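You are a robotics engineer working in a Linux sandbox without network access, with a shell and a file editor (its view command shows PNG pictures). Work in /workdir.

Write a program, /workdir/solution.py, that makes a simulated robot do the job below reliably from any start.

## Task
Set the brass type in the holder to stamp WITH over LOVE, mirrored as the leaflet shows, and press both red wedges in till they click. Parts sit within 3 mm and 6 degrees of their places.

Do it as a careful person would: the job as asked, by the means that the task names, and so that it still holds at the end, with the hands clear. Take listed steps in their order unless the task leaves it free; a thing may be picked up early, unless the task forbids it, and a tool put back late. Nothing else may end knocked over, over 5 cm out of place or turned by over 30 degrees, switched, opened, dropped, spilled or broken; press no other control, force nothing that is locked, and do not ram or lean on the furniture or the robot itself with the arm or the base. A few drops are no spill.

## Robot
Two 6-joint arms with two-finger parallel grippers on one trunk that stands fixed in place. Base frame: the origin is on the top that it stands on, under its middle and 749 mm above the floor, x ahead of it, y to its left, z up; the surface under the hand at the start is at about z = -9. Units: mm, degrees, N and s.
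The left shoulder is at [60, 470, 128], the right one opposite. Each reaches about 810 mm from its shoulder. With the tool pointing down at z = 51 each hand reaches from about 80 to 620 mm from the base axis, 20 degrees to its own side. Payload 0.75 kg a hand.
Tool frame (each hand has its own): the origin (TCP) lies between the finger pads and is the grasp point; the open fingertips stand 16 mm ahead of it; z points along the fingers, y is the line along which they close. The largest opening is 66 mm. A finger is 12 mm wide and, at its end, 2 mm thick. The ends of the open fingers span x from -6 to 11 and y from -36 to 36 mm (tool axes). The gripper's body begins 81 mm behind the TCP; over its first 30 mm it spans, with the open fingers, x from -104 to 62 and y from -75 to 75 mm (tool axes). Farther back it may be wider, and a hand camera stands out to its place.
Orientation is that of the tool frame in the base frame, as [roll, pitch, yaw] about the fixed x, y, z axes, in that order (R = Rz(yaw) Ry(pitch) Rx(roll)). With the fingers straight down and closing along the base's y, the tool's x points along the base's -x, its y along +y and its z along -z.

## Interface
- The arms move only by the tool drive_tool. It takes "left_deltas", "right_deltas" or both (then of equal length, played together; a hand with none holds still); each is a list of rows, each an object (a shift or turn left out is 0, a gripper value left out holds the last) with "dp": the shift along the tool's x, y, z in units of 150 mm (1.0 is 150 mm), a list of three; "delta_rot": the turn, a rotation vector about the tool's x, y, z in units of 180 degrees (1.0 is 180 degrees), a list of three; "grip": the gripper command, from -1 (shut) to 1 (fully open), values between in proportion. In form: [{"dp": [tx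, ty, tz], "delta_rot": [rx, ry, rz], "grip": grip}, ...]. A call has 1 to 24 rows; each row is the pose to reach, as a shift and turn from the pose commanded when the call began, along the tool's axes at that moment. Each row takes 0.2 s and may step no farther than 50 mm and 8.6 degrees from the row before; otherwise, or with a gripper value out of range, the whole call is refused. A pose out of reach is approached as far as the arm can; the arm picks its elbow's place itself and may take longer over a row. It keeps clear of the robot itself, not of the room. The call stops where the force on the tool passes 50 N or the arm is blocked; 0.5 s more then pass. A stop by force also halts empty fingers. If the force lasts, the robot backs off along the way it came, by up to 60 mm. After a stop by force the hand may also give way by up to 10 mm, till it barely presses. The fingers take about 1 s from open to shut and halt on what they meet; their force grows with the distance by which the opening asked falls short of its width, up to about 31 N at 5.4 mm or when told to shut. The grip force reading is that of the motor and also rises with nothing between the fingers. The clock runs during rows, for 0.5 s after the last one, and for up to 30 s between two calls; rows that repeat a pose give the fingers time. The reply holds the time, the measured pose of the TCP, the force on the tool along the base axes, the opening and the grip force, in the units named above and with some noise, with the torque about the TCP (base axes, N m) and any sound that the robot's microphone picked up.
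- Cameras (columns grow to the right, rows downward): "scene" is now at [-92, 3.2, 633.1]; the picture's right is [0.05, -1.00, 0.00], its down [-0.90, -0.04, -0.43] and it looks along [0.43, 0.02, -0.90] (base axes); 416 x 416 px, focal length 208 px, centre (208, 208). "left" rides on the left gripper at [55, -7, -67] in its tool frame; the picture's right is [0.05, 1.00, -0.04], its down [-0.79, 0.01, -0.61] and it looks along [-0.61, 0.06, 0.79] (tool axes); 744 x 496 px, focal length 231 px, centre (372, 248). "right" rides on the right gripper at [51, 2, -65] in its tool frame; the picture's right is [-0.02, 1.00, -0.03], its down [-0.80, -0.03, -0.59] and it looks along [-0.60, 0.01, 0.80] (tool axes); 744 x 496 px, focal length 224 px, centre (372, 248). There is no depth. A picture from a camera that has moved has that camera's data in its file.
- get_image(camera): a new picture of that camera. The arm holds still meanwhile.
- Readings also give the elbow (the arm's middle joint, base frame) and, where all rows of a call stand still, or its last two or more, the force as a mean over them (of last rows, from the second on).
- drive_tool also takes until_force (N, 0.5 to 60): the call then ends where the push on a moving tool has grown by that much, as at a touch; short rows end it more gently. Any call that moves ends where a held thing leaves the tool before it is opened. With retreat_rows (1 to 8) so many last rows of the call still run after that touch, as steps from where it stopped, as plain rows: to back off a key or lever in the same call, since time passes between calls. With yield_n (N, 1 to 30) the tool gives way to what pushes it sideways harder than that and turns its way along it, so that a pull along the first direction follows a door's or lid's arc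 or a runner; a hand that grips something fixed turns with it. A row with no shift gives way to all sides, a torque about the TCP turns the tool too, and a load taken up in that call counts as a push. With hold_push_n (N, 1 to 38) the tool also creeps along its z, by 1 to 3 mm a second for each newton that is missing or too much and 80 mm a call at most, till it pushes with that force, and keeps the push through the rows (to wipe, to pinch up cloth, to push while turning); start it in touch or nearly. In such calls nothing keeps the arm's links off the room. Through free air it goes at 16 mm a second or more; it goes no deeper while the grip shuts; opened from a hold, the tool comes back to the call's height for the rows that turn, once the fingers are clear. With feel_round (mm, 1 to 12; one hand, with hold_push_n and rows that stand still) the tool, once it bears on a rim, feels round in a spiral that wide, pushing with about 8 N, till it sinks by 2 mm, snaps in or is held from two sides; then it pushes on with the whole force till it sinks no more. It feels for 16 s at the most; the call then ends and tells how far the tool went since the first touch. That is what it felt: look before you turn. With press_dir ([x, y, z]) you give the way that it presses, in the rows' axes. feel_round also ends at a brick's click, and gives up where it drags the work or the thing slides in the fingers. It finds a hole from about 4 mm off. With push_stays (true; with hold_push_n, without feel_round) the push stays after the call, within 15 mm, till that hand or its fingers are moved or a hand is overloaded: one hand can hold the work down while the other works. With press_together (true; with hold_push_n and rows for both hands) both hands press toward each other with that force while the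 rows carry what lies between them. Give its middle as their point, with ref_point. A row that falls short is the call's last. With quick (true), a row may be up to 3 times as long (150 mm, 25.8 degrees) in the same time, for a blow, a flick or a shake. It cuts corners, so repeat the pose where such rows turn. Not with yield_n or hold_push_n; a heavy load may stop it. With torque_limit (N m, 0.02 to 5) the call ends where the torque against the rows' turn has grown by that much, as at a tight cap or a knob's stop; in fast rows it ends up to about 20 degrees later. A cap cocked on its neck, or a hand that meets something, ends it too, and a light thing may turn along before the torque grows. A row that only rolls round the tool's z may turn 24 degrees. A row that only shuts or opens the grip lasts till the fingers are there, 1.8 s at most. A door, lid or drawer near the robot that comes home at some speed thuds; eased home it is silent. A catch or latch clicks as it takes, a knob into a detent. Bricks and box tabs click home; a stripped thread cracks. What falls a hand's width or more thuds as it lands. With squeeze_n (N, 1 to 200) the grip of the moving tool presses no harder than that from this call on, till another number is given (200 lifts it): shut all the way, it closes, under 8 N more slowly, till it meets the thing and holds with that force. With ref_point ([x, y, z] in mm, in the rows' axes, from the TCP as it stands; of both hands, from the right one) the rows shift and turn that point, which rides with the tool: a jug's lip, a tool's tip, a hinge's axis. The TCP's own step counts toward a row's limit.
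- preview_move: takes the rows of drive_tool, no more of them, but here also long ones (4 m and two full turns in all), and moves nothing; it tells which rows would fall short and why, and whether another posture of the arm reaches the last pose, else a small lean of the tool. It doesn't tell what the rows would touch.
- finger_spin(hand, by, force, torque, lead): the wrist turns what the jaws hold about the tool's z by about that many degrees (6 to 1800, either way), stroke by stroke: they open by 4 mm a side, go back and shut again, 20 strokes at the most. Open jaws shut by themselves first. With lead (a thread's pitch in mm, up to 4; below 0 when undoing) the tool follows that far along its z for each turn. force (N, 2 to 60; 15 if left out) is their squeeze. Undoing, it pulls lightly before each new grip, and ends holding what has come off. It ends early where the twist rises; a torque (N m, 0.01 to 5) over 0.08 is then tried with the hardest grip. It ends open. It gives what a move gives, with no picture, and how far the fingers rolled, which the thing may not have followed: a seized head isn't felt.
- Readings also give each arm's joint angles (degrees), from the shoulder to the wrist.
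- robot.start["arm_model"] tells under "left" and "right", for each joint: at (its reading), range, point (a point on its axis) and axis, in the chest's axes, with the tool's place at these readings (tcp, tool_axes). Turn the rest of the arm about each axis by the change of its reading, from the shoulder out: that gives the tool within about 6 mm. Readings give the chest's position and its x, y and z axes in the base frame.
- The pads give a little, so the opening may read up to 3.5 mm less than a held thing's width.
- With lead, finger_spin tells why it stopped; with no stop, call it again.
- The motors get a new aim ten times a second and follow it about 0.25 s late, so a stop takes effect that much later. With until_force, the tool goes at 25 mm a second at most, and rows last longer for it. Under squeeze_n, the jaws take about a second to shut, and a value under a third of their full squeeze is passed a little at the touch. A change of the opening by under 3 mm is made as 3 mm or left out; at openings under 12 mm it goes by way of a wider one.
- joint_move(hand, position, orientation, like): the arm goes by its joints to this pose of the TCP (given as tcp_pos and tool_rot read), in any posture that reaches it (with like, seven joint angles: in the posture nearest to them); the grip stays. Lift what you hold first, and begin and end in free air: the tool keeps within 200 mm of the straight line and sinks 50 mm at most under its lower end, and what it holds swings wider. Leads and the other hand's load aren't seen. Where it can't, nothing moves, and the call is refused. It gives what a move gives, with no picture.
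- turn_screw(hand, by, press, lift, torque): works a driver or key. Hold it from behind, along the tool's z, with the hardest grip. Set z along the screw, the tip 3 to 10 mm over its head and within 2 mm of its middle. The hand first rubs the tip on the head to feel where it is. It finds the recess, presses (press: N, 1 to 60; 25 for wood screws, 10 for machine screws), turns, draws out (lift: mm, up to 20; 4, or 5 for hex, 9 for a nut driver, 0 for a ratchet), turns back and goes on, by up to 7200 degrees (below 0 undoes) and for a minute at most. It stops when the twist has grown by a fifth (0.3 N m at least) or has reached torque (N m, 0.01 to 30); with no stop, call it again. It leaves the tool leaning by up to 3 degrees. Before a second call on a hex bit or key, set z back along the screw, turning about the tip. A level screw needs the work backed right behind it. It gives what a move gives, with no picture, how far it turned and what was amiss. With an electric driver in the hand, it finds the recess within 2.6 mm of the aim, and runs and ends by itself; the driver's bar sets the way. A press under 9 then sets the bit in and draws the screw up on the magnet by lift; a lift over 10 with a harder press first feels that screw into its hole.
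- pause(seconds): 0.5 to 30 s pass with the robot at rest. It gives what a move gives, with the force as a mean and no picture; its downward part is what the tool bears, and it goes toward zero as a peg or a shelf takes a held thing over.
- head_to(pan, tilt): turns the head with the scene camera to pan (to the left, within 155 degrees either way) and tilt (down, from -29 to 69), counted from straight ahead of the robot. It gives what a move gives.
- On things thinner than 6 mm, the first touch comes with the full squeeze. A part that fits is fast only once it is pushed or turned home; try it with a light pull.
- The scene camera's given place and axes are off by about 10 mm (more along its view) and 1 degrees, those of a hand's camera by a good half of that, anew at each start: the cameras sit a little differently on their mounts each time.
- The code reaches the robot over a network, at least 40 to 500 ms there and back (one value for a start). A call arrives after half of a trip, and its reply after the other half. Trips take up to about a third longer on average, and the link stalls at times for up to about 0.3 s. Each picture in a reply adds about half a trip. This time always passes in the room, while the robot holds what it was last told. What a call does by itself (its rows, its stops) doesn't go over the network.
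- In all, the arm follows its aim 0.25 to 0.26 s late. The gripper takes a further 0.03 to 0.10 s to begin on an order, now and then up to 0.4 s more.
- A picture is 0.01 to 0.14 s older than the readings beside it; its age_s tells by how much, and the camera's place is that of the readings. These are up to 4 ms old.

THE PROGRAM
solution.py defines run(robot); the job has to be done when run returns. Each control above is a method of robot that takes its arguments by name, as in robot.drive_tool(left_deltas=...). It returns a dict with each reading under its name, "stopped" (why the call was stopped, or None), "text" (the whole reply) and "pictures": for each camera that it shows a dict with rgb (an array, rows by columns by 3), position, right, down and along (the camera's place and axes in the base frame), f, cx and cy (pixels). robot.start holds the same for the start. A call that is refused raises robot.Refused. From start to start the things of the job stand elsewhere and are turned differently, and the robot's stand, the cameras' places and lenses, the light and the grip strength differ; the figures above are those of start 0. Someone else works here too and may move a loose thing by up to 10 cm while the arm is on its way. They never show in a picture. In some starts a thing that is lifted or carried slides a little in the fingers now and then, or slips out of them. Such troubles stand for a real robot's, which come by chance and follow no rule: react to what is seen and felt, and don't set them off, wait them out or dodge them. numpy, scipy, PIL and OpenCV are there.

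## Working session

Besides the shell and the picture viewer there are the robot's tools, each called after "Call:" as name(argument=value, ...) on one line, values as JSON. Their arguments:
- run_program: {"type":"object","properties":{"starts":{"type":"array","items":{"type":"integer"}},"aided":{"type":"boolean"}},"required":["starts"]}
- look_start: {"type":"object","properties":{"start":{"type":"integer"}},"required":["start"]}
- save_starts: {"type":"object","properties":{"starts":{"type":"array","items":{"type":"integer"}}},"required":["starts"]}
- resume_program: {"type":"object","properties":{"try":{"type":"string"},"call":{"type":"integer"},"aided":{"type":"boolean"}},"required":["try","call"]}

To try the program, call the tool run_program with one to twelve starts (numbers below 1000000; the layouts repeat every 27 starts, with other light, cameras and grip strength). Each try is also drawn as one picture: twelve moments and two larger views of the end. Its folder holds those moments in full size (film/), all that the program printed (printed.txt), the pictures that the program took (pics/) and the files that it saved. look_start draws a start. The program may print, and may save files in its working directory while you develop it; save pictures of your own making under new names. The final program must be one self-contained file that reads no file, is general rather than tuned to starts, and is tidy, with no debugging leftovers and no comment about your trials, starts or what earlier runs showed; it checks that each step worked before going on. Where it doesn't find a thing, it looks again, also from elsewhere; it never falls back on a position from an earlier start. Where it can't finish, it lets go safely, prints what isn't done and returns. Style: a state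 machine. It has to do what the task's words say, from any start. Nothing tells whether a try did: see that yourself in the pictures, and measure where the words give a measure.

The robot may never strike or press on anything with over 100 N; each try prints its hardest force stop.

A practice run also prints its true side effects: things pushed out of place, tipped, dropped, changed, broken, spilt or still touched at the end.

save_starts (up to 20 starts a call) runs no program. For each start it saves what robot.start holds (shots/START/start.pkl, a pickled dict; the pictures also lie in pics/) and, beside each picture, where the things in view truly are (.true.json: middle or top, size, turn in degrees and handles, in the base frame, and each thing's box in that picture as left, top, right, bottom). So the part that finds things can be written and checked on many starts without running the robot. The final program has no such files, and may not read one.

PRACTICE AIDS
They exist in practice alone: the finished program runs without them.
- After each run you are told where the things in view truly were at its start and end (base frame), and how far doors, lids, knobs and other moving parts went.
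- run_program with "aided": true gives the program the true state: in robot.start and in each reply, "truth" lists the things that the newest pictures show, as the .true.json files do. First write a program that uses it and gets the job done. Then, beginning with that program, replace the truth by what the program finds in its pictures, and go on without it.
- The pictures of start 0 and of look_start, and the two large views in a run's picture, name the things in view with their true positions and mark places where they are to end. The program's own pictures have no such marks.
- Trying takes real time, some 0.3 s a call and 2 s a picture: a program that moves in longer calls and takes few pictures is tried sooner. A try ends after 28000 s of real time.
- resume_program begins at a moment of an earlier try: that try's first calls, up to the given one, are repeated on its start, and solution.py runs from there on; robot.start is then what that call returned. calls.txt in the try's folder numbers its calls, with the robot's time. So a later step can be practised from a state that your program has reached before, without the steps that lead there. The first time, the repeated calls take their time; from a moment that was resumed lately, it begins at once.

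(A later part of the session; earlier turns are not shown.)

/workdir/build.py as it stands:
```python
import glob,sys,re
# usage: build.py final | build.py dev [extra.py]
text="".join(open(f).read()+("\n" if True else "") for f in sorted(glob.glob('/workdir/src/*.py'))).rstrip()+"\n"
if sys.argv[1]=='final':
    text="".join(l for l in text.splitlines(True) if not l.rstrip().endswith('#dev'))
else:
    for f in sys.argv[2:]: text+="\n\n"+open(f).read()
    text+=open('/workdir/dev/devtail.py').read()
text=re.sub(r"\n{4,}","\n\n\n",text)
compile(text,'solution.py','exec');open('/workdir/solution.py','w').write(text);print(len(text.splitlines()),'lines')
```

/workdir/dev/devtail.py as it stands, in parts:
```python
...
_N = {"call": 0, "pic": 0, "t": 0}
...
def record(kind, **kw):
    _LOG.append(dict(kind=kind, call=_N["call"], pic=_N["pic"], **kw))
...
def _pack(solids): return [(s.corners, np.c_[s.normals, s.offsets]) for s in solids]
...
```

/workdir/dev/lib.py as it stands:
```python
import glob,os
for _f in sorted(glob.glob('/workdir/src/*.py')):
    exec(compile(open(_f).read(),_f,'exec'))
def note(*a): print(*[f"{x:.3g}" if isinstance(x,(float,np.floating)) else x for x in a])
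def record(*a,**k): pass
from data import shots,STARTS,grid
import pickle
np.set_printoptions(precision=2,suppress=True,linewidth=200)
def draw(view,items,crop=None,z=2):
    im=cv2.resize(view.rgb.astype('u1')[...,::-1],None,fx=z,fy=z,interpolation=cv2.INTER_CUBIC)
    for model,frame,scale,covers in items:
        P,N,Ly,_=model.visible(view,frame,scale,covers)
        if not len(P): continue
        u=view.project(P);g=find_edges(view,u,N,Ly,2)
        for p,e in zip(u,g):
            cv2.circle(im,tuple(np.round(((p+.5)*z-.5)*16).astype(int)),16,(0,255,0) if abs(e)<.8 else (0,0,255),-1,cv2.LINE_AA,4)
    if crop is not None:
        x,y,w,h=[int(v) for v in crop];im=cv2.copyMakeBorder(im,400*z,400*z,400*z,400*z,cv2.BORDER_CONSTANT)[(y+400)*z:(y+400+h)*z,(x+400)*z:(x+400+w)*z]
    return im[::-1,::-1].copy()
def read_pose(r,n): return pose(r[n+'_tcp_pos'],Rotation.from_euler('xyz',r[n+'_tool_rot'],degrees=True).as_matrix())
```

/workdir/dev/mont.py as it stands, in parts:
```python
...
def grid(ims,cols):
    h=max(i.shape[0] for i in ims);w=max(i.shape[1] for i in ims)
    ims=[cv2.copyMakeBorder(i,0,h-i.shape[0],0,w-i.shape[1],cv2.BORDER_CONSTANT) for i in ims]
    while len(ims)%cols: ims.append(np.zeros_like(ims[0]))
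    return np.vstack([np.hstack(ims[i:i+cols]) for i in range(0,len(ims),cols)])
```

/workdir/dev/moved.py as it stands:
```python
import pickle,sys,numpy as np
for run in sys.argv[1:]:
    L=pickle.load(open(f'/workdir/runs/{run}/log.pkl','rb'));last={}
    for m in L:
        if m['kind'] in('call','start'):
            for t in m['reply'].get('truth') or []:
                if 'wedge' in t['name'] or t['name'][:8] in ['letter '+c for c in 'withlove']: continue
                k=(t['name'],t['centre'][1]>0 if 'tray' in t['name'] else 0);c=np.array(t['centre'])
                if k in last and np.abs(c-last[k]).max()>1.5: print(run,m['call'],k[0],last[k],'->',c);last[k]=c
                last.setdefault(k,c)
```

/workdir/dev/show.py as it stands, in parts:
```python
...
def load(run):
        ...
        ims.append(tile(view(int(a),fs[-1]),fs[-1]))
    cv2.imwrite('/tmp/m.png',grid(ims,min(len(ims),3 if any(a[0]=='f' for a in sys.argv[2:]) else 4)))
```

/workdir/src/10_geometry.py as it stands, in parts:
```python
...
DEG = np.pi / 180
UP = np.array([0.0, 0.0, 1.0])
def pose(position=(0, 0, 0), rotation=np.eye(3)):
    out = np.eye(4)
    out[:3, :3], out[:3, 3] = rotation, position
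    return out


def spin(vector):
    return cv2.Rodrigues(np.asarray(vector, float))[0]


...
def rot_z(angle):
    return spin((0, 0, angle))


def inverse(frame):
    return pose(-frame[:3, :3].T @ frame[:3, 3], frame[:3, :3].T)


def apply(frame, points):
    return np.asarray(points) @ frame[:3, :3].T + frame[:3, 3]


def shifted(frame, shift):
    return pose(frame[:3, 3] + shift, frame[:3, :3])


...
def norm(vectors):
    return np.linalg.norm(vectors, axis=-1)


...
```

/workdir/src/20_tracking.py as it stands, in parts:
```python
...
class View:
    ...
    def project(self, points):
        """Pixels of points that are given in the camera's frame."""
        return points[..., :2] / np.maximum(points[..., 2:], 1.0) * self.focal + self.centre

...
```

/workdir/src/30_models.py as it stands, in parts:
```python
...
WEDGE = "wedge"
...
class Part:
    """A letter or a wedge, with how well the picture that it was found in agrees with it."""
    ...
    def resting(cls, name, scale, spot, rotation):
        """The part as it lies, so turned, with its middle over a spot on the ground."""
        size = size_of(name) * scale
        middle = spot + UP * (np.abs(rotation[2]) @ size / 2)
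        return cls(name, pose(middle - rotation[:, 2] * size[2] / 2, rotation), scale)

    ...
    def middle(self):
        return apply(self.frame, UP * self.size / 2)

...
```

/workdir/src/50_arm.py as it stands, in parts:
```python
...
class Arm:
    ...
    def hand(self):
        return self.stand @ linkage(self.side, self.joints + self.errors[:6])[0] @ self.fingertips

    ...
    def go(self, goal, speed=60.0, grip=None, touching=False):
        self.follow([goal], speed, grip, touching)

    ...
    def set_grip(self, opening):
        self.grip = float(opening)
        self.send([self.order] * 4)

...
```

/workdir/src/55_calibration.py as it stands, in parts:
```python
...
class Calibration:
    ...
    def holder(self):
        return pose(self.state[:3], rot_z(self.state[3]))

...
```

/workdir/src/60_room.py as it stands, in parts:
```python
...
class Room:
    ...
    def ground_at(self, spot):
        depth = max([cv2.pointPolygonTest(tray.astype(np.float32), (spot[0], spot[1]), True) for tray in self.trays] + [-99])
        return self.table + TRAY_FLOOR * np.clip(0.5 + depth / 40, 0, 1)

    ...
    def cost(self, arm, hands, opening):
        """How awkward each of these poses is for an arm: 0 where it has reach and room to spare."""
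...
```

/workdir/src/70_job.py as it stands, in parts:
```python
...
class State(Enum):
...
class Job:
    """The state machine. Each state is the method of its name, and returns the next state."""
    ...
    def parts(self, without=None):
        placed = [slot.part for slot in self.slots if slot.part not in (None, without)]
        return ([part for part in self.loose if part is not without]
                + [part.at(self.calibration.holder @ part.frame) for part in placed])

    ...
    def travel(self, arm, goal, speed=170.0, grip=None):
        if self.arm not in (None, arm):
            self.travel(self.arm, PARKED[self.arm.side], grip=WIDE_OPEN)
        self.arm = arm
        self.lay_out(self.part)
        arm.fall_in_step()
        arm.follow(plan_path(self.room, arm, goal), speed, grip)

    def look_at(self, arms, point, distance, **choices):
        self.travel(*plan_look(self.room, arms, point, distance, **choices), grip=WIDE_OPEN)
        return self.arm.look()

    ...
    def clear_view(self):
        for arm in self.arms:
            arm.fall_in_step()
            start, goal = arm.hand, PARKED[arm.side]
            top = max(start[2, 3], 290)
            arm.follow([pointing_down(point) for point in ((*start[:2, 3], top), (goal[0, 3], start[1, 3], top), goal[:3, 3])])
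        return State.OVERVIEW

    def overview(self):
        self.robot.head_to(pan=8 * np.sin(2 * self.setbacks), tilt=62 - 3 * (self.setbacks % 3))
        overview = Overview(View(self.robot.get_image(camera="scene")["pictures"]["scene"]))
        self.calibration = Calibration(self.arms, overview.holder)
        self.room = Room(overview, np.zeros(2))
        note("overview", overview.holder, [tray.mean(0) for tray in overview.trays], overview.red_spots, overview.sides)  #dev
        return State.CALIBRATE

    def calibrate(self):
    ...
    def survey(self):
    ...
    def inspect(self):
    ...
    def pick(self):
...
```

```bash
cd /workdir && python3 dev/moved.py 018_start4 018_start5 018_start6 018_start7 018_start8 018_start9 | cut -c1-140 | head -12; awk '/SETBACK/{f=1} f' runs/018_start7/notes.txt | grep -v "STATE CHOOSE" | head -40 | cut -c1-170; python3 - <<'E'
import pickle
L=pickle.load(open('/workdir/runs/018_start7/log.pkl','rb'))
for m in L:
    if m['kind']=='call' and m['call']>130:
        for t in m['reply'].get('truth') or []:
            if t['name'].startswith('letter h') and m['reply'].get('pictures'): print(m['call'],m['pic'],t)
E
```

```text
018_start6 4 glue bottle [ 449. -221.   84.] -> [ 401. -381.   84.]
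018_start6 4 glue bottle [ 401. -381.   84.] -> [ 449. -221.   84.]
018_start6 5 glue bottle [ 449. -221.   84.] -> [ 401. -381.   84.]
018_start6 5 glue bottle [ 401. -381.   84.] -> [ 449. -221.   84.]
018_start6 6 glue bottle [ 449. -221.   84.] -> [ 401. -381.   84.]
018_start6 6 glue bottle [ 401. -381.   84.] -> [ 449. -221.   84.]
018_start6 7 glue bottle [ 449. -221.   84.] -> [ 401. -381.   84.]
018_start6 7 glue bottle [ 401. -381.   84.] -> [ 449. -221.   84.]
018_start6 8 glue bottle [ 449. -221.   84.] -> [ 401. -381.   84.]
018_start6 8 glue bottle [ 401. -381.   84.] -> [ 449. -221.   84.]
018_start6 9 glue bottle [ 449. -221.   84.] -> [ 401. -381.   84.]
018_start6 10 glue bottle [ 401. -381.   84.] -> [ 449. -221.   84.]
[132 p46 265s] SETBACK the right arm was stopped: stopped in row 16 (right hand): the held thing left the tool; the commanded pose is now the measured one
[132 p46 265s] STATE RECOVER
[133 p46 266s] STATE SEARCH
[134 p46 267s] sync right [-0.01 1.21 0.41 -0.13 0.09 -0.02] None
[136 p47 270s] found W 0.949 [307.84 -29.91 15.92] 2.27 [-0.06 -0.01 1. ] -95.9
[136 p47 270s] found T 0.91 [310.27 9.85 18.61] 5.89 [0. 0.01 1. ] -96.5
[136 p47 270s] found wedge 0.777 [356.81 -79.45 2.61] -6.22 [ 0.57 0.82 -0. ] -45.5
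[136 p47 270s] STATE SEARCH
[138 p48 275s] found W 0.952 [306.23 -29.53 18.09] 5.18 [ 0. -0.01 1. ] -95.9
[138 p48 275s] found T 0.941 [309.77 9.51 20.53] 7.35 [0.03 0.02 1. ] -96.1
[138 p48 275s] found F 0.727 [308.4 -4.45 19.52] 6.81 [-0. 0.01 1. ] -95.9
[138 p48 275s] found wedge 0.799 [356.72 -79.04 3.95] -4.76 [0.57 0.82 0. ] -32.9
[138 p48 275s] STATE SEARCH
[140 p49 279s] found O 0.975 [ 251.06 -263.63 11.06] -1.65 [-0. -0. 1.] 14.5
[140 p49 279s] found V 0.958 [ 234.94 -340.33 9.82] -2.86 [0. 0. 1.] 29.6
[140 p49 279s] found F 0.958 [ 326.41 -188.42 -9.78] -22.5 [-0. -0. 1.] -87.4
[140 p49 279s] found wedge 0.954 [ 345.23 -348.89 10.98] -0.912 [-0.02 -0.01 1. ] 112
[140 p49 279s] STATE SEARCH
[142 p49 285s] sync left [ 0.02 0.4 0.44 -0.04 0.01 -0.01] None
[144 p50 289s] found A 0.965 [270.05 278.77 4.61] -8.13 [-0. 0.01 1. ] -95.1
[144 p50 289s] found E 0.963 [289.28 357.38 11.33] -1.45 [ 0. -0.01 1. ] -31.9
[144 p50 289s] found L 0.974 [252.3 219.21 13.24] 0.448 [0.01 0.01 1. ] 164
[144 p50 289s] found N 0.967 [361.12 188.96 -6.01] -19 [-0.01 0.02 1. ] 85.3
[144 p50 289s] STATE SEARCH
[146 p51 293s] found W 0.934 [307.15 -30.7 17.16] 4.47 [-0. -0. 1.] -95.9
[146 p51 293s] found T 0.967 [311.81 9.42 15.58] 2.6 [-0.03 0. 1. ] -95.8
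[146 p51 293s] STATE SEARCH
[148 p52 296s] found W 0.936 [306.5 -31.17 15.89] 2.7 [0.01 0.03 1. ] -96.1
[148 p52 296s] found T 0.982 [310.32 10.03 18.04] 5.28 [-0. 0.01 1. ] -96.1
[148 p52 296s] found wedge 0.801 [356.7 -78.2 3.84] -4.94 [0.57 0.82 0. ] -26.9
[148 p52 296s] STATE SEARCH
[150 p53 299s] found L 0.977 [253.03 218.31 13.59] 0.786 [ 0.01 -0.01 1. ] 165
[150 p53 299s] found A 0.956 [270.47 282.42 4.33] -8.57 [-0.01 -0.01 1. ] -95.5
[150 p53 299s] found N 0.971 [361.34 197.79 -5.69] -18.7 [-0.02 -0.01 1. ] 85.1
[150 p53 299s] found E 0.919 [289.8 358.81 10.19] -2.59 [ 0. -0.01 1. ] -32.3
[150 p53 299s] STATE SEARCH
[153 p54 309s] found O 0.98 [ 251.24 -264.25 11.25] -1.57 [0.01 0. 1. ] 14.4
[153 p54 309s] found F 0.957 [ 326.76 -191.82 -8.02] -20.8 [-0. -0.01 1. ] -87.4
[153 p54 309s] found wedge 0.962 [ 344.99 -349.21 11.25] -0.43 [ 0.01 -0. 1. ] 111
[153 p54 309s] found wedge 0.779 [356.14 -80.77 3.87] -4.95 [0.56 0.83 0.01] 122
131 46 {'name': 'letter h type', 'centre': [230.0, -211.0, 41.0], 'size': [25.0, 27.0, 25.0], 'yaw': -72.0, 'tilt': 0, 'foot_top_z': [29.0, 54.0]}
136 47 {'name': 'letter h type', 'centre': [288.0, -65.0, 31.0], 'size': [25.0, 27.0, 25.0], 'yaw': -68.0, 'tilt': 90, 'foot_top_z': [19.0, 43.0]}
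138 48 {'name': 'letter h type', 'centre': [288.0, -65.0, 31.0], 'size': [25.0, 27.0, 25.0], 'yaw': -68.0, 'tilt': 90, 'foot_top_z': [19.0, 43.0]}
140 49 {'name': 'letter h type', 'centre': [288.0, -65.0, 31.0], 'size': [25.0, 27.0, 25.0], 'yaw': -68.0, 'tilt': 90, 'foot_top_z': [19.0, 43.0]}
144 50 {'name': 'letter h type', 'centre': [288.0, -65.0, 31.0], 'size': [25.0, 27.0, 25.0], 'yaw': -68.0, 'tilt': 90, 'foot_top_z': [19.0, 43.0]}
146 51 {'name': 'letter h type', 'centre': [288.0, -65.0, 31.0], 'size': [25.0, 27.0, 25.0], 'yaw': -68.0, 'tilt': 90, 'foot_top_z': [19.0, 43.0]}
148 52 {'name': 'letter h type', 'centre': [288.0, -65.0, 31.0], 'size': [25.0, 27.0, 25.0], 'yaw': -68.0, 'tilt': 90, 'foot_top_z': [19.0, 43.0]}
150 53 {'name': 'letter h type', 'centre': [288.0, -65.0, 31.0], 'size': [25.0, 27.0, 25.0], 'yaw': -68.0, 'tilt': 90, 'foot_top_z': [19.0, 43.0]}
153 54 {'name': 'letter h type', 'centre': [288.0, -65.0, 31.0], 'size': [25.0, 27.0, 25.0], 'yaw': -68.0, 'tilt': 90, 'foot_top_z': [19.0, 43.0]}
156 55 {'name': 'letter h type', 'centre': [288.0, -65.0, 31.0], 'size': [25.0, 27.0, 25.0], 'yaw': -68.0, 'tilt': 90, 'foot_top_z': [19.0, 43.0]}
159 56 {'name': 'letter h type', 'centre': [288.0, -65.0, 31.0], 'size': [25.0, 27.0, 25.0], 'yaw': -68.0, 'tilt': 90, 'foot_top_z': [19.0, 43.0]}
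161 57 {'name': 'letter h type', 'centre': [288.0, -65.0, 31.0], 'size': [25.0, 27.0, 25.0], 'yaw': -68.0, 'tilt': 90, 'foot_top_z': [19.0, 43.0]}
165 58 {'name': 'letter h type', 'centre': [288.0, -65.0, 31.0], 'size': [25.0, 27.0, 25.0], 'yaw': -68.0, 'tilt': 90, 'foot_top_z': [19.0, 43.0]}
168 59 {'name': 'letter h type', 'centre': [288.0, -65.0, 31.0], 'size': [25.0, 27.0, 25.0], 'yaw': -68.0, 'tilt': 90, 'foot_top_z': [19.0, 43.0]}
171 60 {'name': 'letter h type', 'centre': [288.0, -65.0, 31.0], 'size': [25.0, 27.0, 25.0], 'yaw': -68.0, 'tilt': 90, 'foot_top_z': [19.0, 43.0]}
175 61 {'name': 'letter h type', 'centre': [288.0, -65.0, 31.0], 'size': [25.0, 27.0, 25.0], 'yaw': -68.0, 'tilt': 90, 'foot_top_z': [19.0, 43.0]}
179 62 {'name': 'letter h type', 'centre': [288.0, -65.0, 31.0], 'size': [25.0, 27.0, 25.0], 'yaw': -68.0, 'tilt': 90, 'foot_top_z': [19.0, 43.0]}
181 63 {'name': 'letter h type', 'centre': [288.0, -65.0, 31.0], 'size': [25.0, 27.0, 25.0], 'yaw': -68.0, 'tilt': 90, 'foot_top_z': [19.0, 43.0]}
186 64 {'name': 'letter h type', 'centre': [288.0, -65.0, 31.0], 'size': [25.0, 27.0, 25.0], 'yaw': -68.0, 'tilt': 90, 'foot_top_z': [19.0, 43.0]}
190 65 {'name': 'letter h type', 'centre': [288.0, -65.0, 31.0], 'size': [25.0, 27.0, 25.0], 'yaw': -68.0, 'tilt': 90, 'foot_top_z': [19.0, 43.0]}
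194 66 {'name': 'letter h type', 'centre': [288.0, -65.0, 31.0], 'size': [25.0, 27.0, 25.0], 'yaw': -68.0, 'tilt': 90, 'foot_top_z': [19.0, 43.0]}
197 67 {'name': 'letter h type', 'centre': [288.0, -65.0, 31.0], 'size': [25.0, 27.0, 25.0], 'yaw': -68.0, 'tilt': 90, 'foot_top_z': [19.0, 43.0]}
200 68 {'name': 'letter h type', 'centre': [288.0, -65.0, 31.0], 'size': [25.0, 27.0, 25.0], 'yaw': -68.0, 'tilt': 90, 'foot_top_z': [19.0, 43.0]}
202 69 {'name': 'letter h type', 'centre': [288.0, -65.0, 31.0], 'size': [25.0, 27.0, 25.0], 'yaw': -68.0, 'tilt': 90, 'foot_top_z': [19.0, 43.0]}
204 70 {'name': 'letter h type', 'centre': [288.0, -65.0, 31.0], 'size': [25.0, 27.0, 25.0], 'yaw': -68.0, 'tilt': 90, 'foot_top_z': [19.0, 43.0]}
206 71 {'name': 'letter h type', 'centre': [288.0, -65.0, 31.0], 'size': [25.0, 27.0, 25.0], 'yaw': -68.0, 'tilt': 90, 'foot_top_z': [19.0, 43.0]}
209 72 {'name': 'letter h type', 'centre': [288.0, -65.0, 31.0], 'size': [25.0, 27.0, 25.0], 'yaw': -68.0, 'tilt': 90, 'foot_top_z': [19.0, 43.0]}
212 73 {'name': 'letter h type', 'centre': [288.0, -65.0, 31.0], 'size': [25.0, 27.0, 25.0], 'yaw': -68.0, 'tilt': 90, 'foot_top_z': [19.0, 43.0]}
215 74 {'name': 'letter h type', 'centre': [288.0, -65.0, 31.0], 'size': [25.0, 27.0, 25.0], 'yaw': -68.0, 'tilt': 90, 'foot_top_z': [19.0, 43.0]}
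217 75 {'name': 'letter h type', 'centre': [288.0, -65.0, 31.0], 'size': [25.0, 27.0, 25.0], 'yaw': -68.0, 'tilt': 90, 'foot_top_z': [19.0, 43.0]}
220 76 {'name': 'letter h type', 'centre': [288.0, -65.0, 31.0], 'size': [25.0, 27.0, 25.0], 'yaw': -68.0, 'tilt': 90, 'foot_top_z': [19.0, 43.0]}
223 77 {'name': 'letter h type', 'centre': [288.0, -65.0, 31.0], 'size': [25.0, 27.0, 25.0], 'yaw': -68.0, 'tilt': 90, 'foot_top_z': [19.0, 43.0]}
227 78 {'name': 'letter h type', 'centre': [288.0, -65.0, 31.0], 'size': [25.0, 27.0, 25.0], 'yaw': -68.0, 'tilt': 90, 'foot_top_z': [19.0, 43.0]}
231 79 {'name': 'letter h type', 'centre': [288.0, -65.0, 31.0], 'size': [25.0, 27.0, 25.0], 'yaw': -68.0, 'tilt': 90, 'foot_top_z': [19.0, 43.0]}
234 80 {'name': 'letter h type', 'centre': [288.0, -65.0, 31.0], 'size': [25.0, 27.0, 25.0], 'yaw': -68.0, 'tilt': 90, 'foot_top_z': [19.0, 43.0]}
239 81 {'name': 'letter h type', 'centre': [288.0, -65.0, 31.0], 'size': [25.0, 27.0, 25.0], 'yaw': -68.0, 'tilt': 90, 'foot_top_z': [19.0, 43.0]}
243 82 {'name': 'letter h type', 'centre': [288.0, -65.0, 31.0], 'size': [25.0, 27.0, 25.0], 'yaw': -68.0, 'tilt': 90, 'foot_top_z': [19.0, 43.0]}
246 83 {'name': 'letter h type', 'centre': [288.0, -65.0, 31.0], 'size': [25.0, 27.0, 25.0], 'yaw': -68.0, 'tilt': 90, 'foot_top_z': [19.0, 43.0]}
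249 84 {'name': 'letter h type', 'centre': [288.0, -65.0, 31.0], 'size': [25.0, 27.0, 25.0], 'yaw': -68.0, 'tilt': 90, 'foot_top_z': [19.0, 43.0]}Traceback (most recent call last):
  File "/workdir/dev/moved.py", line 9, in <module>
    if k in last and np.abs(c-last[k]).max()>1.5: print(run,m['call'],k[0],last[k],'->',c);last[k]=c
                                                  ~~~~~^^^^^^^^^^^^^^^^^^^^^^^^^^^^^^^^^^^
BrokenPipeError: [Errno 32] Broken pipe
```

```bash
cd /workdir/dev && cat > t1.py <<'E'
from show import *
L,view=load('018_start7');ims=[]
for p in range(47,85):
    v=view(p);P=apply(inverse(v.pose),np.array([[288,-65,31.]]))
    if P[0,2]>0 and norm(P[0])<270:
        u=v.project(P)[0].astype(int)
        im=cv2.copyMakeBorder(v.rgb.astype('u1')[...,::-1],200,200,200,200,0)[u[1]+150:u[1]+250,u[0]+150:u[0]+250]
        im=cv2.resize(im,None,fx=3,fy=3,interpolation=cv2.INTER_CUBIC)[::-1,::-1].copy();cv2.putText(im,f"{p} {norm(P[0]):.0f}",(2,12),0,.5,(255,255,0));ims.append(im)
cv2.imwrite('/tmp/m.png',grid(ims[:8],4))
E
python3 t1.py
```

```text
Traceback (most recent call last):
  File "/workdir/dev/t1.py", line 8, in <module>
    im=cv2.resize(im,None,fx=3,fy=3,interpolation=cv2.INTER_CUBIC)[::-1,::-1].copy();cv2.putText(im,f"{p} {norm(P[0]):.0f}",(2,12),0,.5,(255,255,0));ims.append(im)
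       ~~~~~~~~~~^^^^^^^^^^^^^^^^^^^^^^^^^^^^^^^^^^^^^^^^^^^^^^^^^
cv2.error: OpenCV(4.12.0) /io/opencv/modules/imgproc/src/resize.cpp:4208: error: (-215:Assertion failed) !ssize.empty() in function 'resize'
```

View /tmp/m.png

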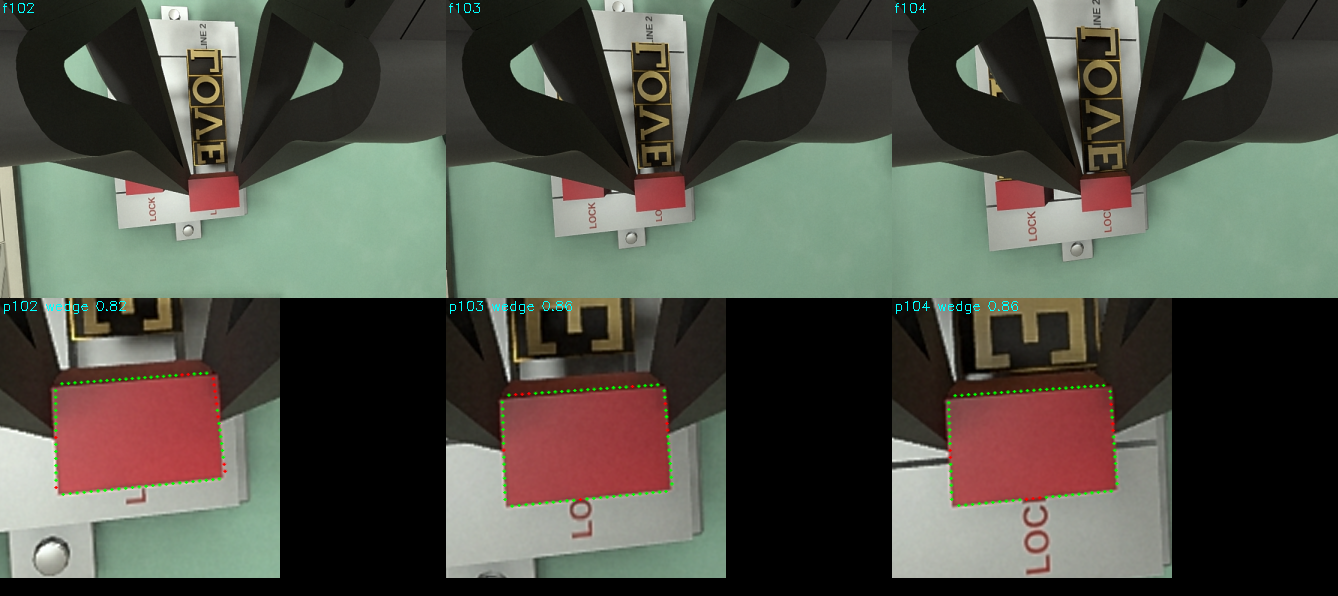

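```bash
cd /workdir/dev && sed -i 's/if P\[0,2\]>0 and norm(P\[0\])<270:/if v.shows(P)[0] and norm(P[0])<270:/' t1.py && python3 t1.py
```

```text
(no output)
```

View /tmp/m.png

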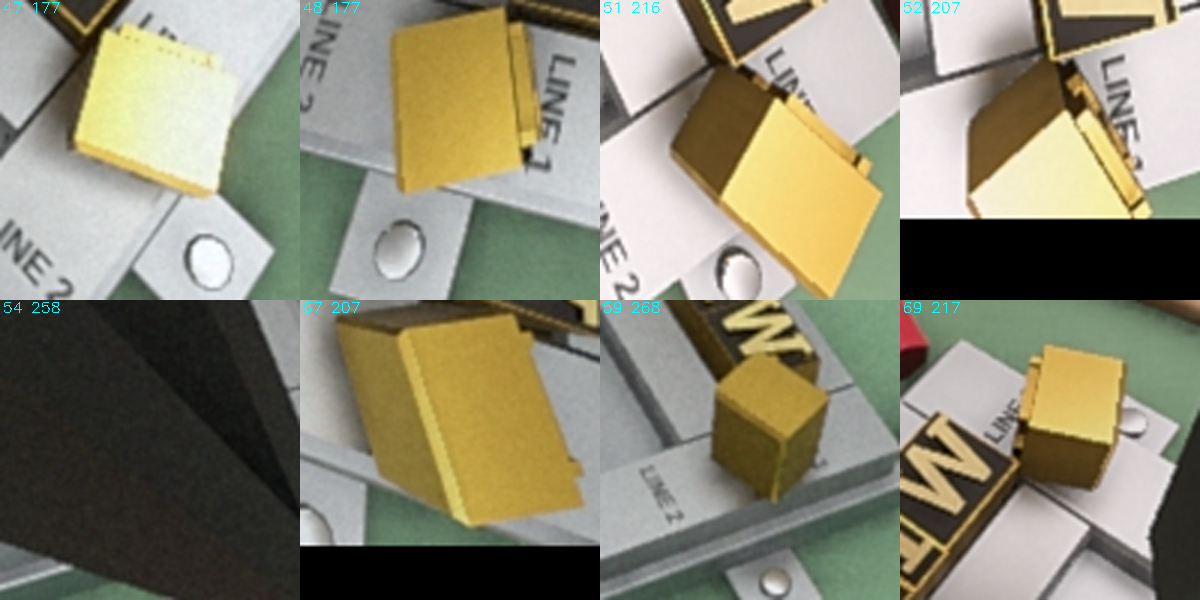

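```bash
cd /workdir && cat > dev/x_drop.py <<'E'
def run(robot):
    job = Job(robot)
    job.clear_view(); job.overview(); job.calibrate(); job.survey()
    cal = job.calibration
    rng = np.random.default_rng(int(cal.holder[0, 3] * 100))
    for slot in job.slots:
        try:
            job.slot = slot
            job.part = max((p for p in job.loose if p.name == slot.name and p.score > 0.7), key=lambda p: p.score, default=None)
            if job.part is None or job.inspect() is not State.PICK:
                continue
            job.pick()
            arm, part, kind = job.arm, job.part, rng.random()
            if kind < 0.4:
                spot = apply(cal.holder, (rng.uniform(-90, 90), rng.uniform(-55, 55), 0))[:2]
            else:
                tray = min(job.room.trays, key=lambda t: norm(t.mean(0) - part.middle[:2]))
                spot = tray.mean(0) + (cal.holder[:2, 3] - tray.mean(0)) * rng.uniform(0, 0.5) + rng.uniform(-35, 35, 2)
            tilt = spin(rot_z(rng.uniform(0, 7))[:, 0] * rng.uniform(10, 40) * DEG)
            goals = [pose((*spot, cal.table + 70), spin(rot_z(a)[:, 0] * rng.uniform(25, 50) * DEG) @ arm.hand[:3, :3]) for a in rng.uniform(0, 7, 12)]
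            job.travel(arm, goals[int(np.argmin(job.room.cost(arm, goals, 40).round()))], 100)
            arm.set_grip(50)
            job.in_hand = None
            job.loose.remove(part); job.part = None
            arm.go(shifted(arm.hand, 25 * UP), touching=True)
            centre = np.r_[spot, job.room.ground_at(spot)]
            views = []
            def keep(view): views.append(dict(pic=_N["pic"], pose=view.pose, fingers=_pack(view.covers)))
            keep(job.look_at(job.arms, centre, 220))
            truth = [m for m in _LOG if m["kind"] == "call"][-1]["reply"]["truth"]
            mine = min((t for t in truth if t["name"].startswith("locking" if slot.name == WEDGE else "letter " + slot.name.lower())), key=lambda t: norm(t["centre"][:2] - spot))
            aim = np.array(mine["centre"]) + rng.normal(0, 3, 3)
            others = [(p.name, p.frame, p.scale) for p in job.parts()]
            job.loose.append(Part.resting(slot.name, cal.scale, np.array(mine["centre"]) - 12 * UP, rot_z(mine["yaw"] * DEG))); job.loose[-1].score = 0
            for yaw in range(-144, 145, 72):
                with suppress(NoView):
                    keep(job.look_at([job.arm], aim, 140, yaws=yaw + np.array([-15, 0, 15]), slant=40))
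            record("drop", name=slot.name, views=views, truth=mine, aim=aim, others=others, holder=cal.holder, scale=cal.scale, centre=centre)
            print(slot.name, mine["centre"], mine["tilt"], len(views))
        except Setback as e:
            print("setback", str(e)[:60])
            job.in_hand = None
            job.arm.set_grip(40)
            job.arm.go(shifted(job.arm.hand, 40 * UP), touching=True)
E
python3 build.py dev dev/x_drop.py
```

```text
1891 lines
```

Call:
run_program(starts=[8,10,11,12,14], aided=true)

```text
start 8: the program ran to its end; ended at 650 s after 276 calls; force stops 0; side effects: ft i was dropped, not set down; picture: runs/019_start8/film.png
truly, at the start (base frame, mm): letter w type middle [255.0, 245.0, 12.0], turned 119.0 degrees; letter i type middle [304.0, -259.0, 12.0], turned 46.0 degrees; letter t type middle [254.0, -131.0, 12.0], turned -98.0 degrees; letter h type middle [205.0, 168.0, 12.0], turned -88.0 degrees; letter l type middle [227.0, -231.0, 12.0], turned 26.0 degrees; letter o type middle [206.0, 314.0, 12.0], turned 95.0 degrees; letter v type middle [207.0, -296.0, 12.0], turned 167.0 degrees; letter e type middle [289.0, -329.0, 12.0], turned -80.0 degrees; locking wedge middle [375.0, -34.0, 3.0], turned 174.0 degrees; locking wedge middle [283.0, 338.0, 11.0], turned 64.0 degrees; type setting leaflet middle [551.0, 27.0, 131.0], turned -96.0 degrees; letter n type middle [287.0, 189.0, 11.0], turned -82.0 degrees; letter f type middle [340.0, -166.0, 12.0], turned -102.0 degrees; wooden type tray middle [283.0, -229.0, -1.0], turned -102.0 degrees; wooden type tray middle [236.0, 257.0, -1.0], turned -82.0 degrees; letter a type middle [194.0, 251.0, 12.0], turned -82.0 degrees
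truly, at the end (base frame, mm): letter w type middle [244.0, 184.0, 13.0], turned 115.0 degrees; letter i type middle [298.0, -128.0, 6.0], turned 98.0 degrees; letter t type middle [309.0, 61.0, 30.0], turned -52.0 degrees; letter h type middle [179.0, 160.0, 12.0], turned -38.0 degrees; letter l type middle [227.0, -230.0, 12.0], turned 26.0 degrees; letter o type middle [280.0, -64.0, 30.0], turned 90.0 degrees; letter v type middle [284.0, -181.0, 12.0], turned 140.0 degrees; letter e type middle [376.0, 16.0, 7.0], turned 2.0 degrees; locking wedge middle [375.0, -34.0, 3.0], turned 174.0 degrees; locking wedge middle [316.0, 65.0, 50.0], turned 84.0 degrees; letter n type middle [287.0, 189.0, 11.0], turned -82.0 degrees; wooden type tray middle [236.0, 257.0, -1.0], turned -82.0 degrees; letter a type middle [194.0, 251.0, 12.0], turned -82.0 degrees; type setting leaflet middle [551.0, 27.0, 131.0], turned -96.0 degrees; glue bottle middle [463.0, -445.0, 81.0], turned 137.0 degrees; letter f type middle [340.0, -166.0, 12.0], turned -102.0 degrees
W [243.0, 183.0, 13.0] 90 6
I [297.0, -128.0, 6.0] 90 6
T [309.0, 60.0, 30.0] 180 6
H [179.0, 160.0, 12.0] 180 6
setback no grasp brings the wedge to its place
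O [280.0, -64.0, 30.0] 0 6
V [283.0, -181.0, 12.0] 180 6
E [376.0, 16.0, 7.0] 180 6
wedge [316.0, 65.0, 50.0] 90 6
[276 p103 650s] cpu 14.5

start 10: the program ran to its end; ended at 753 s after 344 calls; force stops 0; side effects: none; picture: runs/019_start10/film.png
truly, at the start (base frame, mm): letter w type middle [326.0, 386.0, 15.0], turned 146.0 degrees; letter i type middle [307.0, -208.0, 15.0], turned 66.0 degrees; letter t type middle [259.0, 421.0, 15.0], turned -105.0 degrees; letter h type middle [201.0, -133.0, 15.0], turned -2.0 degrees; letter l type middle [303.0, 445.0, 15.0], turned 140.0 degrees; letter o type middle [255.0, 306.0, 15.0], turned 107.0 degrees; letter v type middle [186.0, -280.0, 15.0], turned 109.0 degrees; letter e type middle [210.0, -221.0, 15.0], turned 84.0 degrees; locking wedge middle [155.0, 171.0, 6.0], turned -62.0 degrees; locking wedge middle [301.0, -292.0, 14.0], turned 109.0 degrees; glue remover bottle middle [442.0, -292.0, 111.0], turned -43.0 degrees; glue bottle middle [463.0, 375.0, 85.0], turned -13.0 degrees; letter a type middle [248.0, 372.0, 14.0], turned -88.0 degrees; wooden type tray middle [290.0, 373.0, 3.0], turned -88.0 degrees; letter n type middle [335.0, 302.0, 15.0], turned -88.0 degrees; framed proof middle [596.0, -240.0, 46.0], turned -93.0 degrees
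truly, at the end (base frame, mm): letter w type middle [294.0, 418.0, 15.0], turned 161.0 degrees; letter i type middle [229.0, -157.0, 15.0], turned 62.0 degrees; letter t type middle [284.0, 304.0, 18.0], turned -68.0 degrees; letter h type middle [233.0, -199.0, 15.0], turned 13.0 degrees; letter l type middle [349.0, -26.0, 8.0], turned -126.0 degrees; letter o type middle [345.0, 226.0, 10.0], turned -69.0 degrees; letter v type middle [333.0, 90.0, 36.0], turned 106.0 degrees; letter e type middle [272.0, -110.0, 15.0], turned 126.0 degrees; locking wedge middle [456.0, 88.0, 6.0], turned -22.0 degrees; locking wedge middle [346.0, 86.0, 19.0], turned 37.0 degrees; type setting leaflet middle [562.0, 97.0, 123.0], turned -87.0 degrees; letter f type middle [293.0, -138.0, 15.0], turned -90.0 degrees; letter n type middle [337.0, 303.0, 15.0], turned -90.0 degrees; glue remover bottle middle [442.0, -292.0, 111.0], turned -43.0 degrees; wooden type tray middle [290.0, 373.0, 3.0], turned -88.0 degrees; glue bottle middle [463.0, 375.0, 85.0], turned -13.0 degrees
W [294.0, 418.0, 15.0] 0 6
I [228.0, -157.0, 15.0] 0 6
T [284.0, 304.0, 18.0] 137 6
H [233.0, -199.0, 15.0] 0 6
wedge [345.0, 91.0, 19.0] 90 6
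L [349.0, -26.0, 8.0] 90 6
O [345.0, 226.0, 10.0] 90 6
V [333.0, 90.0, 36.0] 24 6
E [272.0, -110.0, 15.0] 0 6
wedge [346.0, 86.0, 19.0] 90 6
[344 p124 753s] cpu 19.2

start 11: the program ran to its end; ended at 667 s after 301 calls; force stops 0; side effects: none; picture: runs/019_start11/film.png
truly, at the start (base frame, mm): letter w type middle [375.0, 338.0, 7.0], turned 39.0 degrees; letter i type middle [313.0, -225.0, 7.0], turned 4.0 degrees; letter t type middle [352.0, 417.0, 7.0], turned 69.0 degrees; letter h type middle [230.0, -140.0, 7.0], turned 2.0 degrees; letter l type middle [288.0, 265.0, 7.0], turned 127.0 degrees; letter o type middle [252.0, 409.0, 7.0], turned -72.0 degrees; letter v type middle [235.0, -256.0, 7.0], turned 168.0 degrees; letter e type middle [240.0, -194.0, 7.0], turned -108.0 degrees; locking wedge middle [501.0, 127.0, -1.0], turned 73.0 degrees; locking wedge middle [315.0, -285.0, 6.0], turned -65.0 degrees; framed proof middle [620.0, -402.0, 37.0], turned -84.0 degrees; letter a type middle [279.0, 337.0, 7.0], turned -76.0 degrees; letter n type middle [384.0, 289.0, 7.0], turned -76.0 degrees; wooden type tray middle [323.0, 348.0, -5.0], turned -76.0 degrees; wooden type tray middle [275.0, -201.0, -5.0], turned -92.0 degrees; letter f type middle [323.0, -131.0, 6.0], turned -92.0 degrees
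truly, at the end (base frame, mm): letter w type middle [338.0, 353.0, 7.0], turned 21.0 degrees; letter i type middle [358.0, -114.0, 1.0], turned -105.0 degrees; letter t type middle [346.0, 79.0, 14.0], turned -4.0 degrees; letter h type middle [231.0, -141.0, 7.0], turned 2.0 degrees; letter l type middle [393.0, 69.0, 17.0], turned -6.0 degrees; letter o type middle [257.0, 58.0, 3.0], turned 75.0 degrees; letter v type middle [433.0, 161.0, 3.0], turned 82.0 degrees; letter e type middle [291.0, -138.0, 7.0], turned -109.0 degrees; locking wedge middle [501.0, 127.0, -1.0], turned 73.0 degrees; locking wedge middle [393.0, 0.0, 18.0], turned -26.0 degrees; letter n type middle [384.0, 289.0, 7.0], turned -76.0 degrees; type setting leaflet middle [626.0, -11.0, 130.0], turned -96.0 degrees; wooden type tray middle [323.0, 348.0, -5.0], turned -76.0 degrees; letter a type middle [279.0, 337.0, 7.0], turned -76.0 degrees; letter f type middle [323.0, -131.0, 6.0], turned -92.0 degrees; wooden type tray middle [275.0, -201.0, -5.0], turned -92.0 degrees
W [338.0, 353.0, 7.0] 0 6
I [358.0, -114.0, 1.0] 90 6
T [345.0, 76.0, 14.0] 90 6
setback the right arm was stopped: stopped in row 8 (right hand): th
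wedge [393.0, 0.0, 18.0] 90 6
L [393.0, 70.0, 17.0] 90 6
O [257.0, 58.0, 3.0] 90 6
V [433.0, 161.0, 3.0] 90 6
E [291.0, -138.0, 7.0] 0 6
setback the wedge isn't seen clearly
[301 p107 667s] cpu 14.5

start 12: the program ran to its end; ended at 625 s after 283 calls; force stops 0; side effects: none; picture: runs/019_start12/film.png
truly, at the start (base frame, mm): letter w type middle [327.0, 328.0, 11.0], turned -69.0 degrees; letter i type middle [364.0, -249.0, 11.0], turned -164.0 degrees; letter t type middle [378.0, -320.0, 11.0], turned -78.0 degrees; letter h type middle [223.0, 411.0, 11.0], turned 156.0 degrees; letter l type middle [337.0, 420.0, 11.0], turned 23.0 degrees; letter o type middle [329.0, -329.0, 11.0], turned -113.0 degrees; letter v type middle [295.0, -179.0, 11.0], turned 102.0 degrees; letter e type middle [258.0, 273.0, 11.0], turned -80.0 degrees; locking wedge middle [156.0, 24.0, 2.0], turned -9.0 degrees; locking wedge middle [286.0, -257.0, 10.0], turned -105.0 degrees; letter n type middle [321.0, 272.0, 11.0], turned -88.0 degrees; glue bottle middle [207.0, 154.0, 80.0], turned 67.0 degrees; letter f type middle [372.0, -159.0, 10.0], turned -84.0 degrees; wooden type tray middle [276.0, 349.0, -1.0], turned -88.0 degrees; wooden type tray middle [338.0, -241.0, -1.0], turned -84.0 degrees; letter a type middle [235.0, 347.0, 11.0], turned -88.0 degrees
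truly, at the end (base frame, mm): letter w type middle [491.0, -85.0, 6.0], turned 64.0 degrees; letter i type middle [302.0, -98.0, 5.0], turned -172.0 degrees; letter t type middle [348.0, -123.0, 13.0], turned -83.0 degrees; letter h type middle [263.0, 323.0, 11.0], turned 137.0 degrees; letter l type middle [337.0, 420.0, 11.0], turned 23.0 degrees; letter o type middle [304.0, -232.0, 11.0], turned -120.0 degrees; letter v type middle [465.0, -81.0, 5.0], turned -18.0 degrees; letter e type middle [258.0, 273.0, 11.0], turned -80.0 degrees; locking wedge middle [156.0, 24.0, 2.0], turned -9.0 degrees; locking wedge middle [388.0, -133.0, 10.0], turned -108.0 degrees; letter f type middle [372.0, -159.0, 10.0], turned -84.0 degrees; wooden type tray middle [338.0, -241.0, -1.0], turned -84.0 degrees; type setting leaflet middle [612.0, 41.0, 132.0], turned -88.0 degrees; letter a type middle [235.0, 347.0, 11.0], turned -88.0 degrees; wooden type tray middle [276.0, 349.0, -1.0], turned -88.0 degrees; letter n type middle [321.0, 272.0, 11.0], turned -88.0 degrees
W [422.0, -80.0, 6.0] 90 6
I [302.0, -98.0, 5.0] 0 6
T [348.0, -123.0, 13.0] 20 6
H [263.0, 323.0, 11.0] 0 6
wedge [338.0, -207.0, 10.0] 0 6
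O [304.0, -232.0, 11.0] 0 6
V [465.0, -81.0, 5.0] 180 6
wedge [388.0, -133.0, 10.0] 0 6
[283 p103 625s] cpu 15

start 14: the program ran to its end; ended at 704 s after 288 calls; force stops 0; side effects: ft i was dropped, not set down; picture: runs/019_start14/film.png
truly, at the start (base frame, mm): letter w type middle [340.0, 358.0, 14.0], turned -16.0 degrees; letter i type middle [344.0, -267.0, 14.0], turned -177.0 degrees; letter t type middle [303.0, 401.0, 14.0], turned -157.0 degrees; letter h type middle [294.0, -329.0, 14.0], turned -116.0 degrees; letter l type middle [273.0, -288.0, 14.0], turned -69.0 degrees; letter o type middle [263.0, -179.0, 14.0], turned 174.0 degrees; letter v type middle [227.0, 379.0, 14.0], turned 145.0 degrees; letter e type middle [278.0, 235.0, 14.0], turned -166.0 degrees; locking wedge middle [376.0, 25.0, 6.0], turned -83.0 degrees; locking wedge middle [380.0, -304.0, 13.0], turned -150.0 degrees; glue bottle middle [405.0, 560.0, 84.0], turned 78.0 degrees; glue remover bottle middle [515.0, 457.0, 110.0], turned -101.0 degrees; wooden type tray middle [315.0, -262.0, 2.0], turned -72.0 degrees; framed proof middle [593.0, -324.0, 46.0], turned -117.0 degrees; letter a type middle [262.0, 318.0, 14.0], turned -76.0 degrees; wooden type tray middle [303.0, 328.0, 2.0], turned -76.0 degrees
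truly, at the end (base frame, mm): letter w type middle [318.0, 252.0, 14.0], turned -14.0 degrees; letter i type middle [413.0, -17.0, 4.0], turned 30.0 degrees; letter t type middle [304.0, 52.0, 30.0], turned -165.0 degrees; letter h type middle [277.0, 30.0, 25.0], turned -83.0 degrees; letter l type middle [279.0, -98.0, 7.0], turned 118.0 degrees; letter o type middle [241.0, -85.0, 9.0], turned 117.0 degrees; letter v type middle [227.0, 379.0, 14.0], turned 145.0 degrees; letter e type middle [345.0, 196.0, 10.0], turned 129.0 degrees; locking wedge middle [376.0, 25.0, 6.0], turned -83.0 degrees; locking wedge middle [284.0, -70.0, 9.0], turned -168.0 degrees; type setting leaflet middle [556.0, 74.0, 138.0], turned -89.0 degrees; letter f type middle [332.0, -177.0, 14.0], turned -72.0 degrees; letter n type middle [362.0, 264.0, 15.0], turned -76.0 degrees; glue bottle middle [153.0, 205.0, 84.0], turned -128.0 degrees; wooden type tray middle [315.0, -262.0, 2.0], turned -72.0 degrees; letter a type middle [262.0, 318.0, 14.0], turned -76.0 degrees
W [318.0, 252.0, 14.0] 0 6
I [413.0, -17.0, 4.0] 90 6
T [304.0, 52.0, 30.0] 90 6
H [277.0, 30.0, 25.0] 148 6
wedge [291.0, -88.0, 9.0] 180 6
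L [279.0, -97.0, 7.0] 90 6
O [241.0, -85.0, 9.0] 90 6
setback no grasp brings the V to its place
E [345.0, 196.0, 10.0] 90 6
setback the wedge isn't seen clearly
[288 p104 704s] cpu 16.3
```

```bash
cd /workdir/dev && cat > drops.py <<'E'
from show import *
def drops(runs=('019_start8','019_start10','019_start11','019_start12','019_start14')):
    for run in runs:
        L,view=load(run)
        for m in L:
            if m['kind']=='drop':
                m['run']=run[4:];m['get']=(lambda m=m,view=view:[view(v['pic'],v) for v in m['views']])
                yield m
def crop(v,P,half=40,z=2,im=None):
    u=v.project(apply(inverse(v.pose),np.array([P],float)))[0].astype(int).clip(0,v.size)
    im=v.rgb.astype('u1')[...,::-1] if im is None else im
    im=cv2.copyMakeBorder(im,200,200,200,200,0)[u[1]+200-half:u[1]+200+half,u[0]+200-half:u[0]+200+half]
    return cv2.resize(im,None,fx=z,fy=z,interpolation=cv2.INTER_CUBIC)[::-1,::-1].copy()
E
cat > t2.py <<'E'
from drops import *
ims=[]
for m in drops():
    t=m['truth']
    if t['tilt']<10 or m['name']==WEDGE or abs(t['centre'][1])<115: continue
    V=m['get']()
    for v in (V[0],V[1],V[3]):
        r,g,b=cv2.split(cv2.GaussianBlur(v.rgb,(0,0),0.8)+4)
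        y=np.log(g/b)-0.5*np.abs(np.log(r/g)-.15)
        ims+=[crop(v,t['centre'],50,1.7),crop(v,t['centre'],50,1.7,cv2.applyColorMap((y*255).clip(0,255).astype('u1'),cv2.COLORMAP_JET))]
cv2.imwrite('/tmp/m.png',grid(ims[:48],8))
E
python3 t2.py
```

```text
(no output)
```

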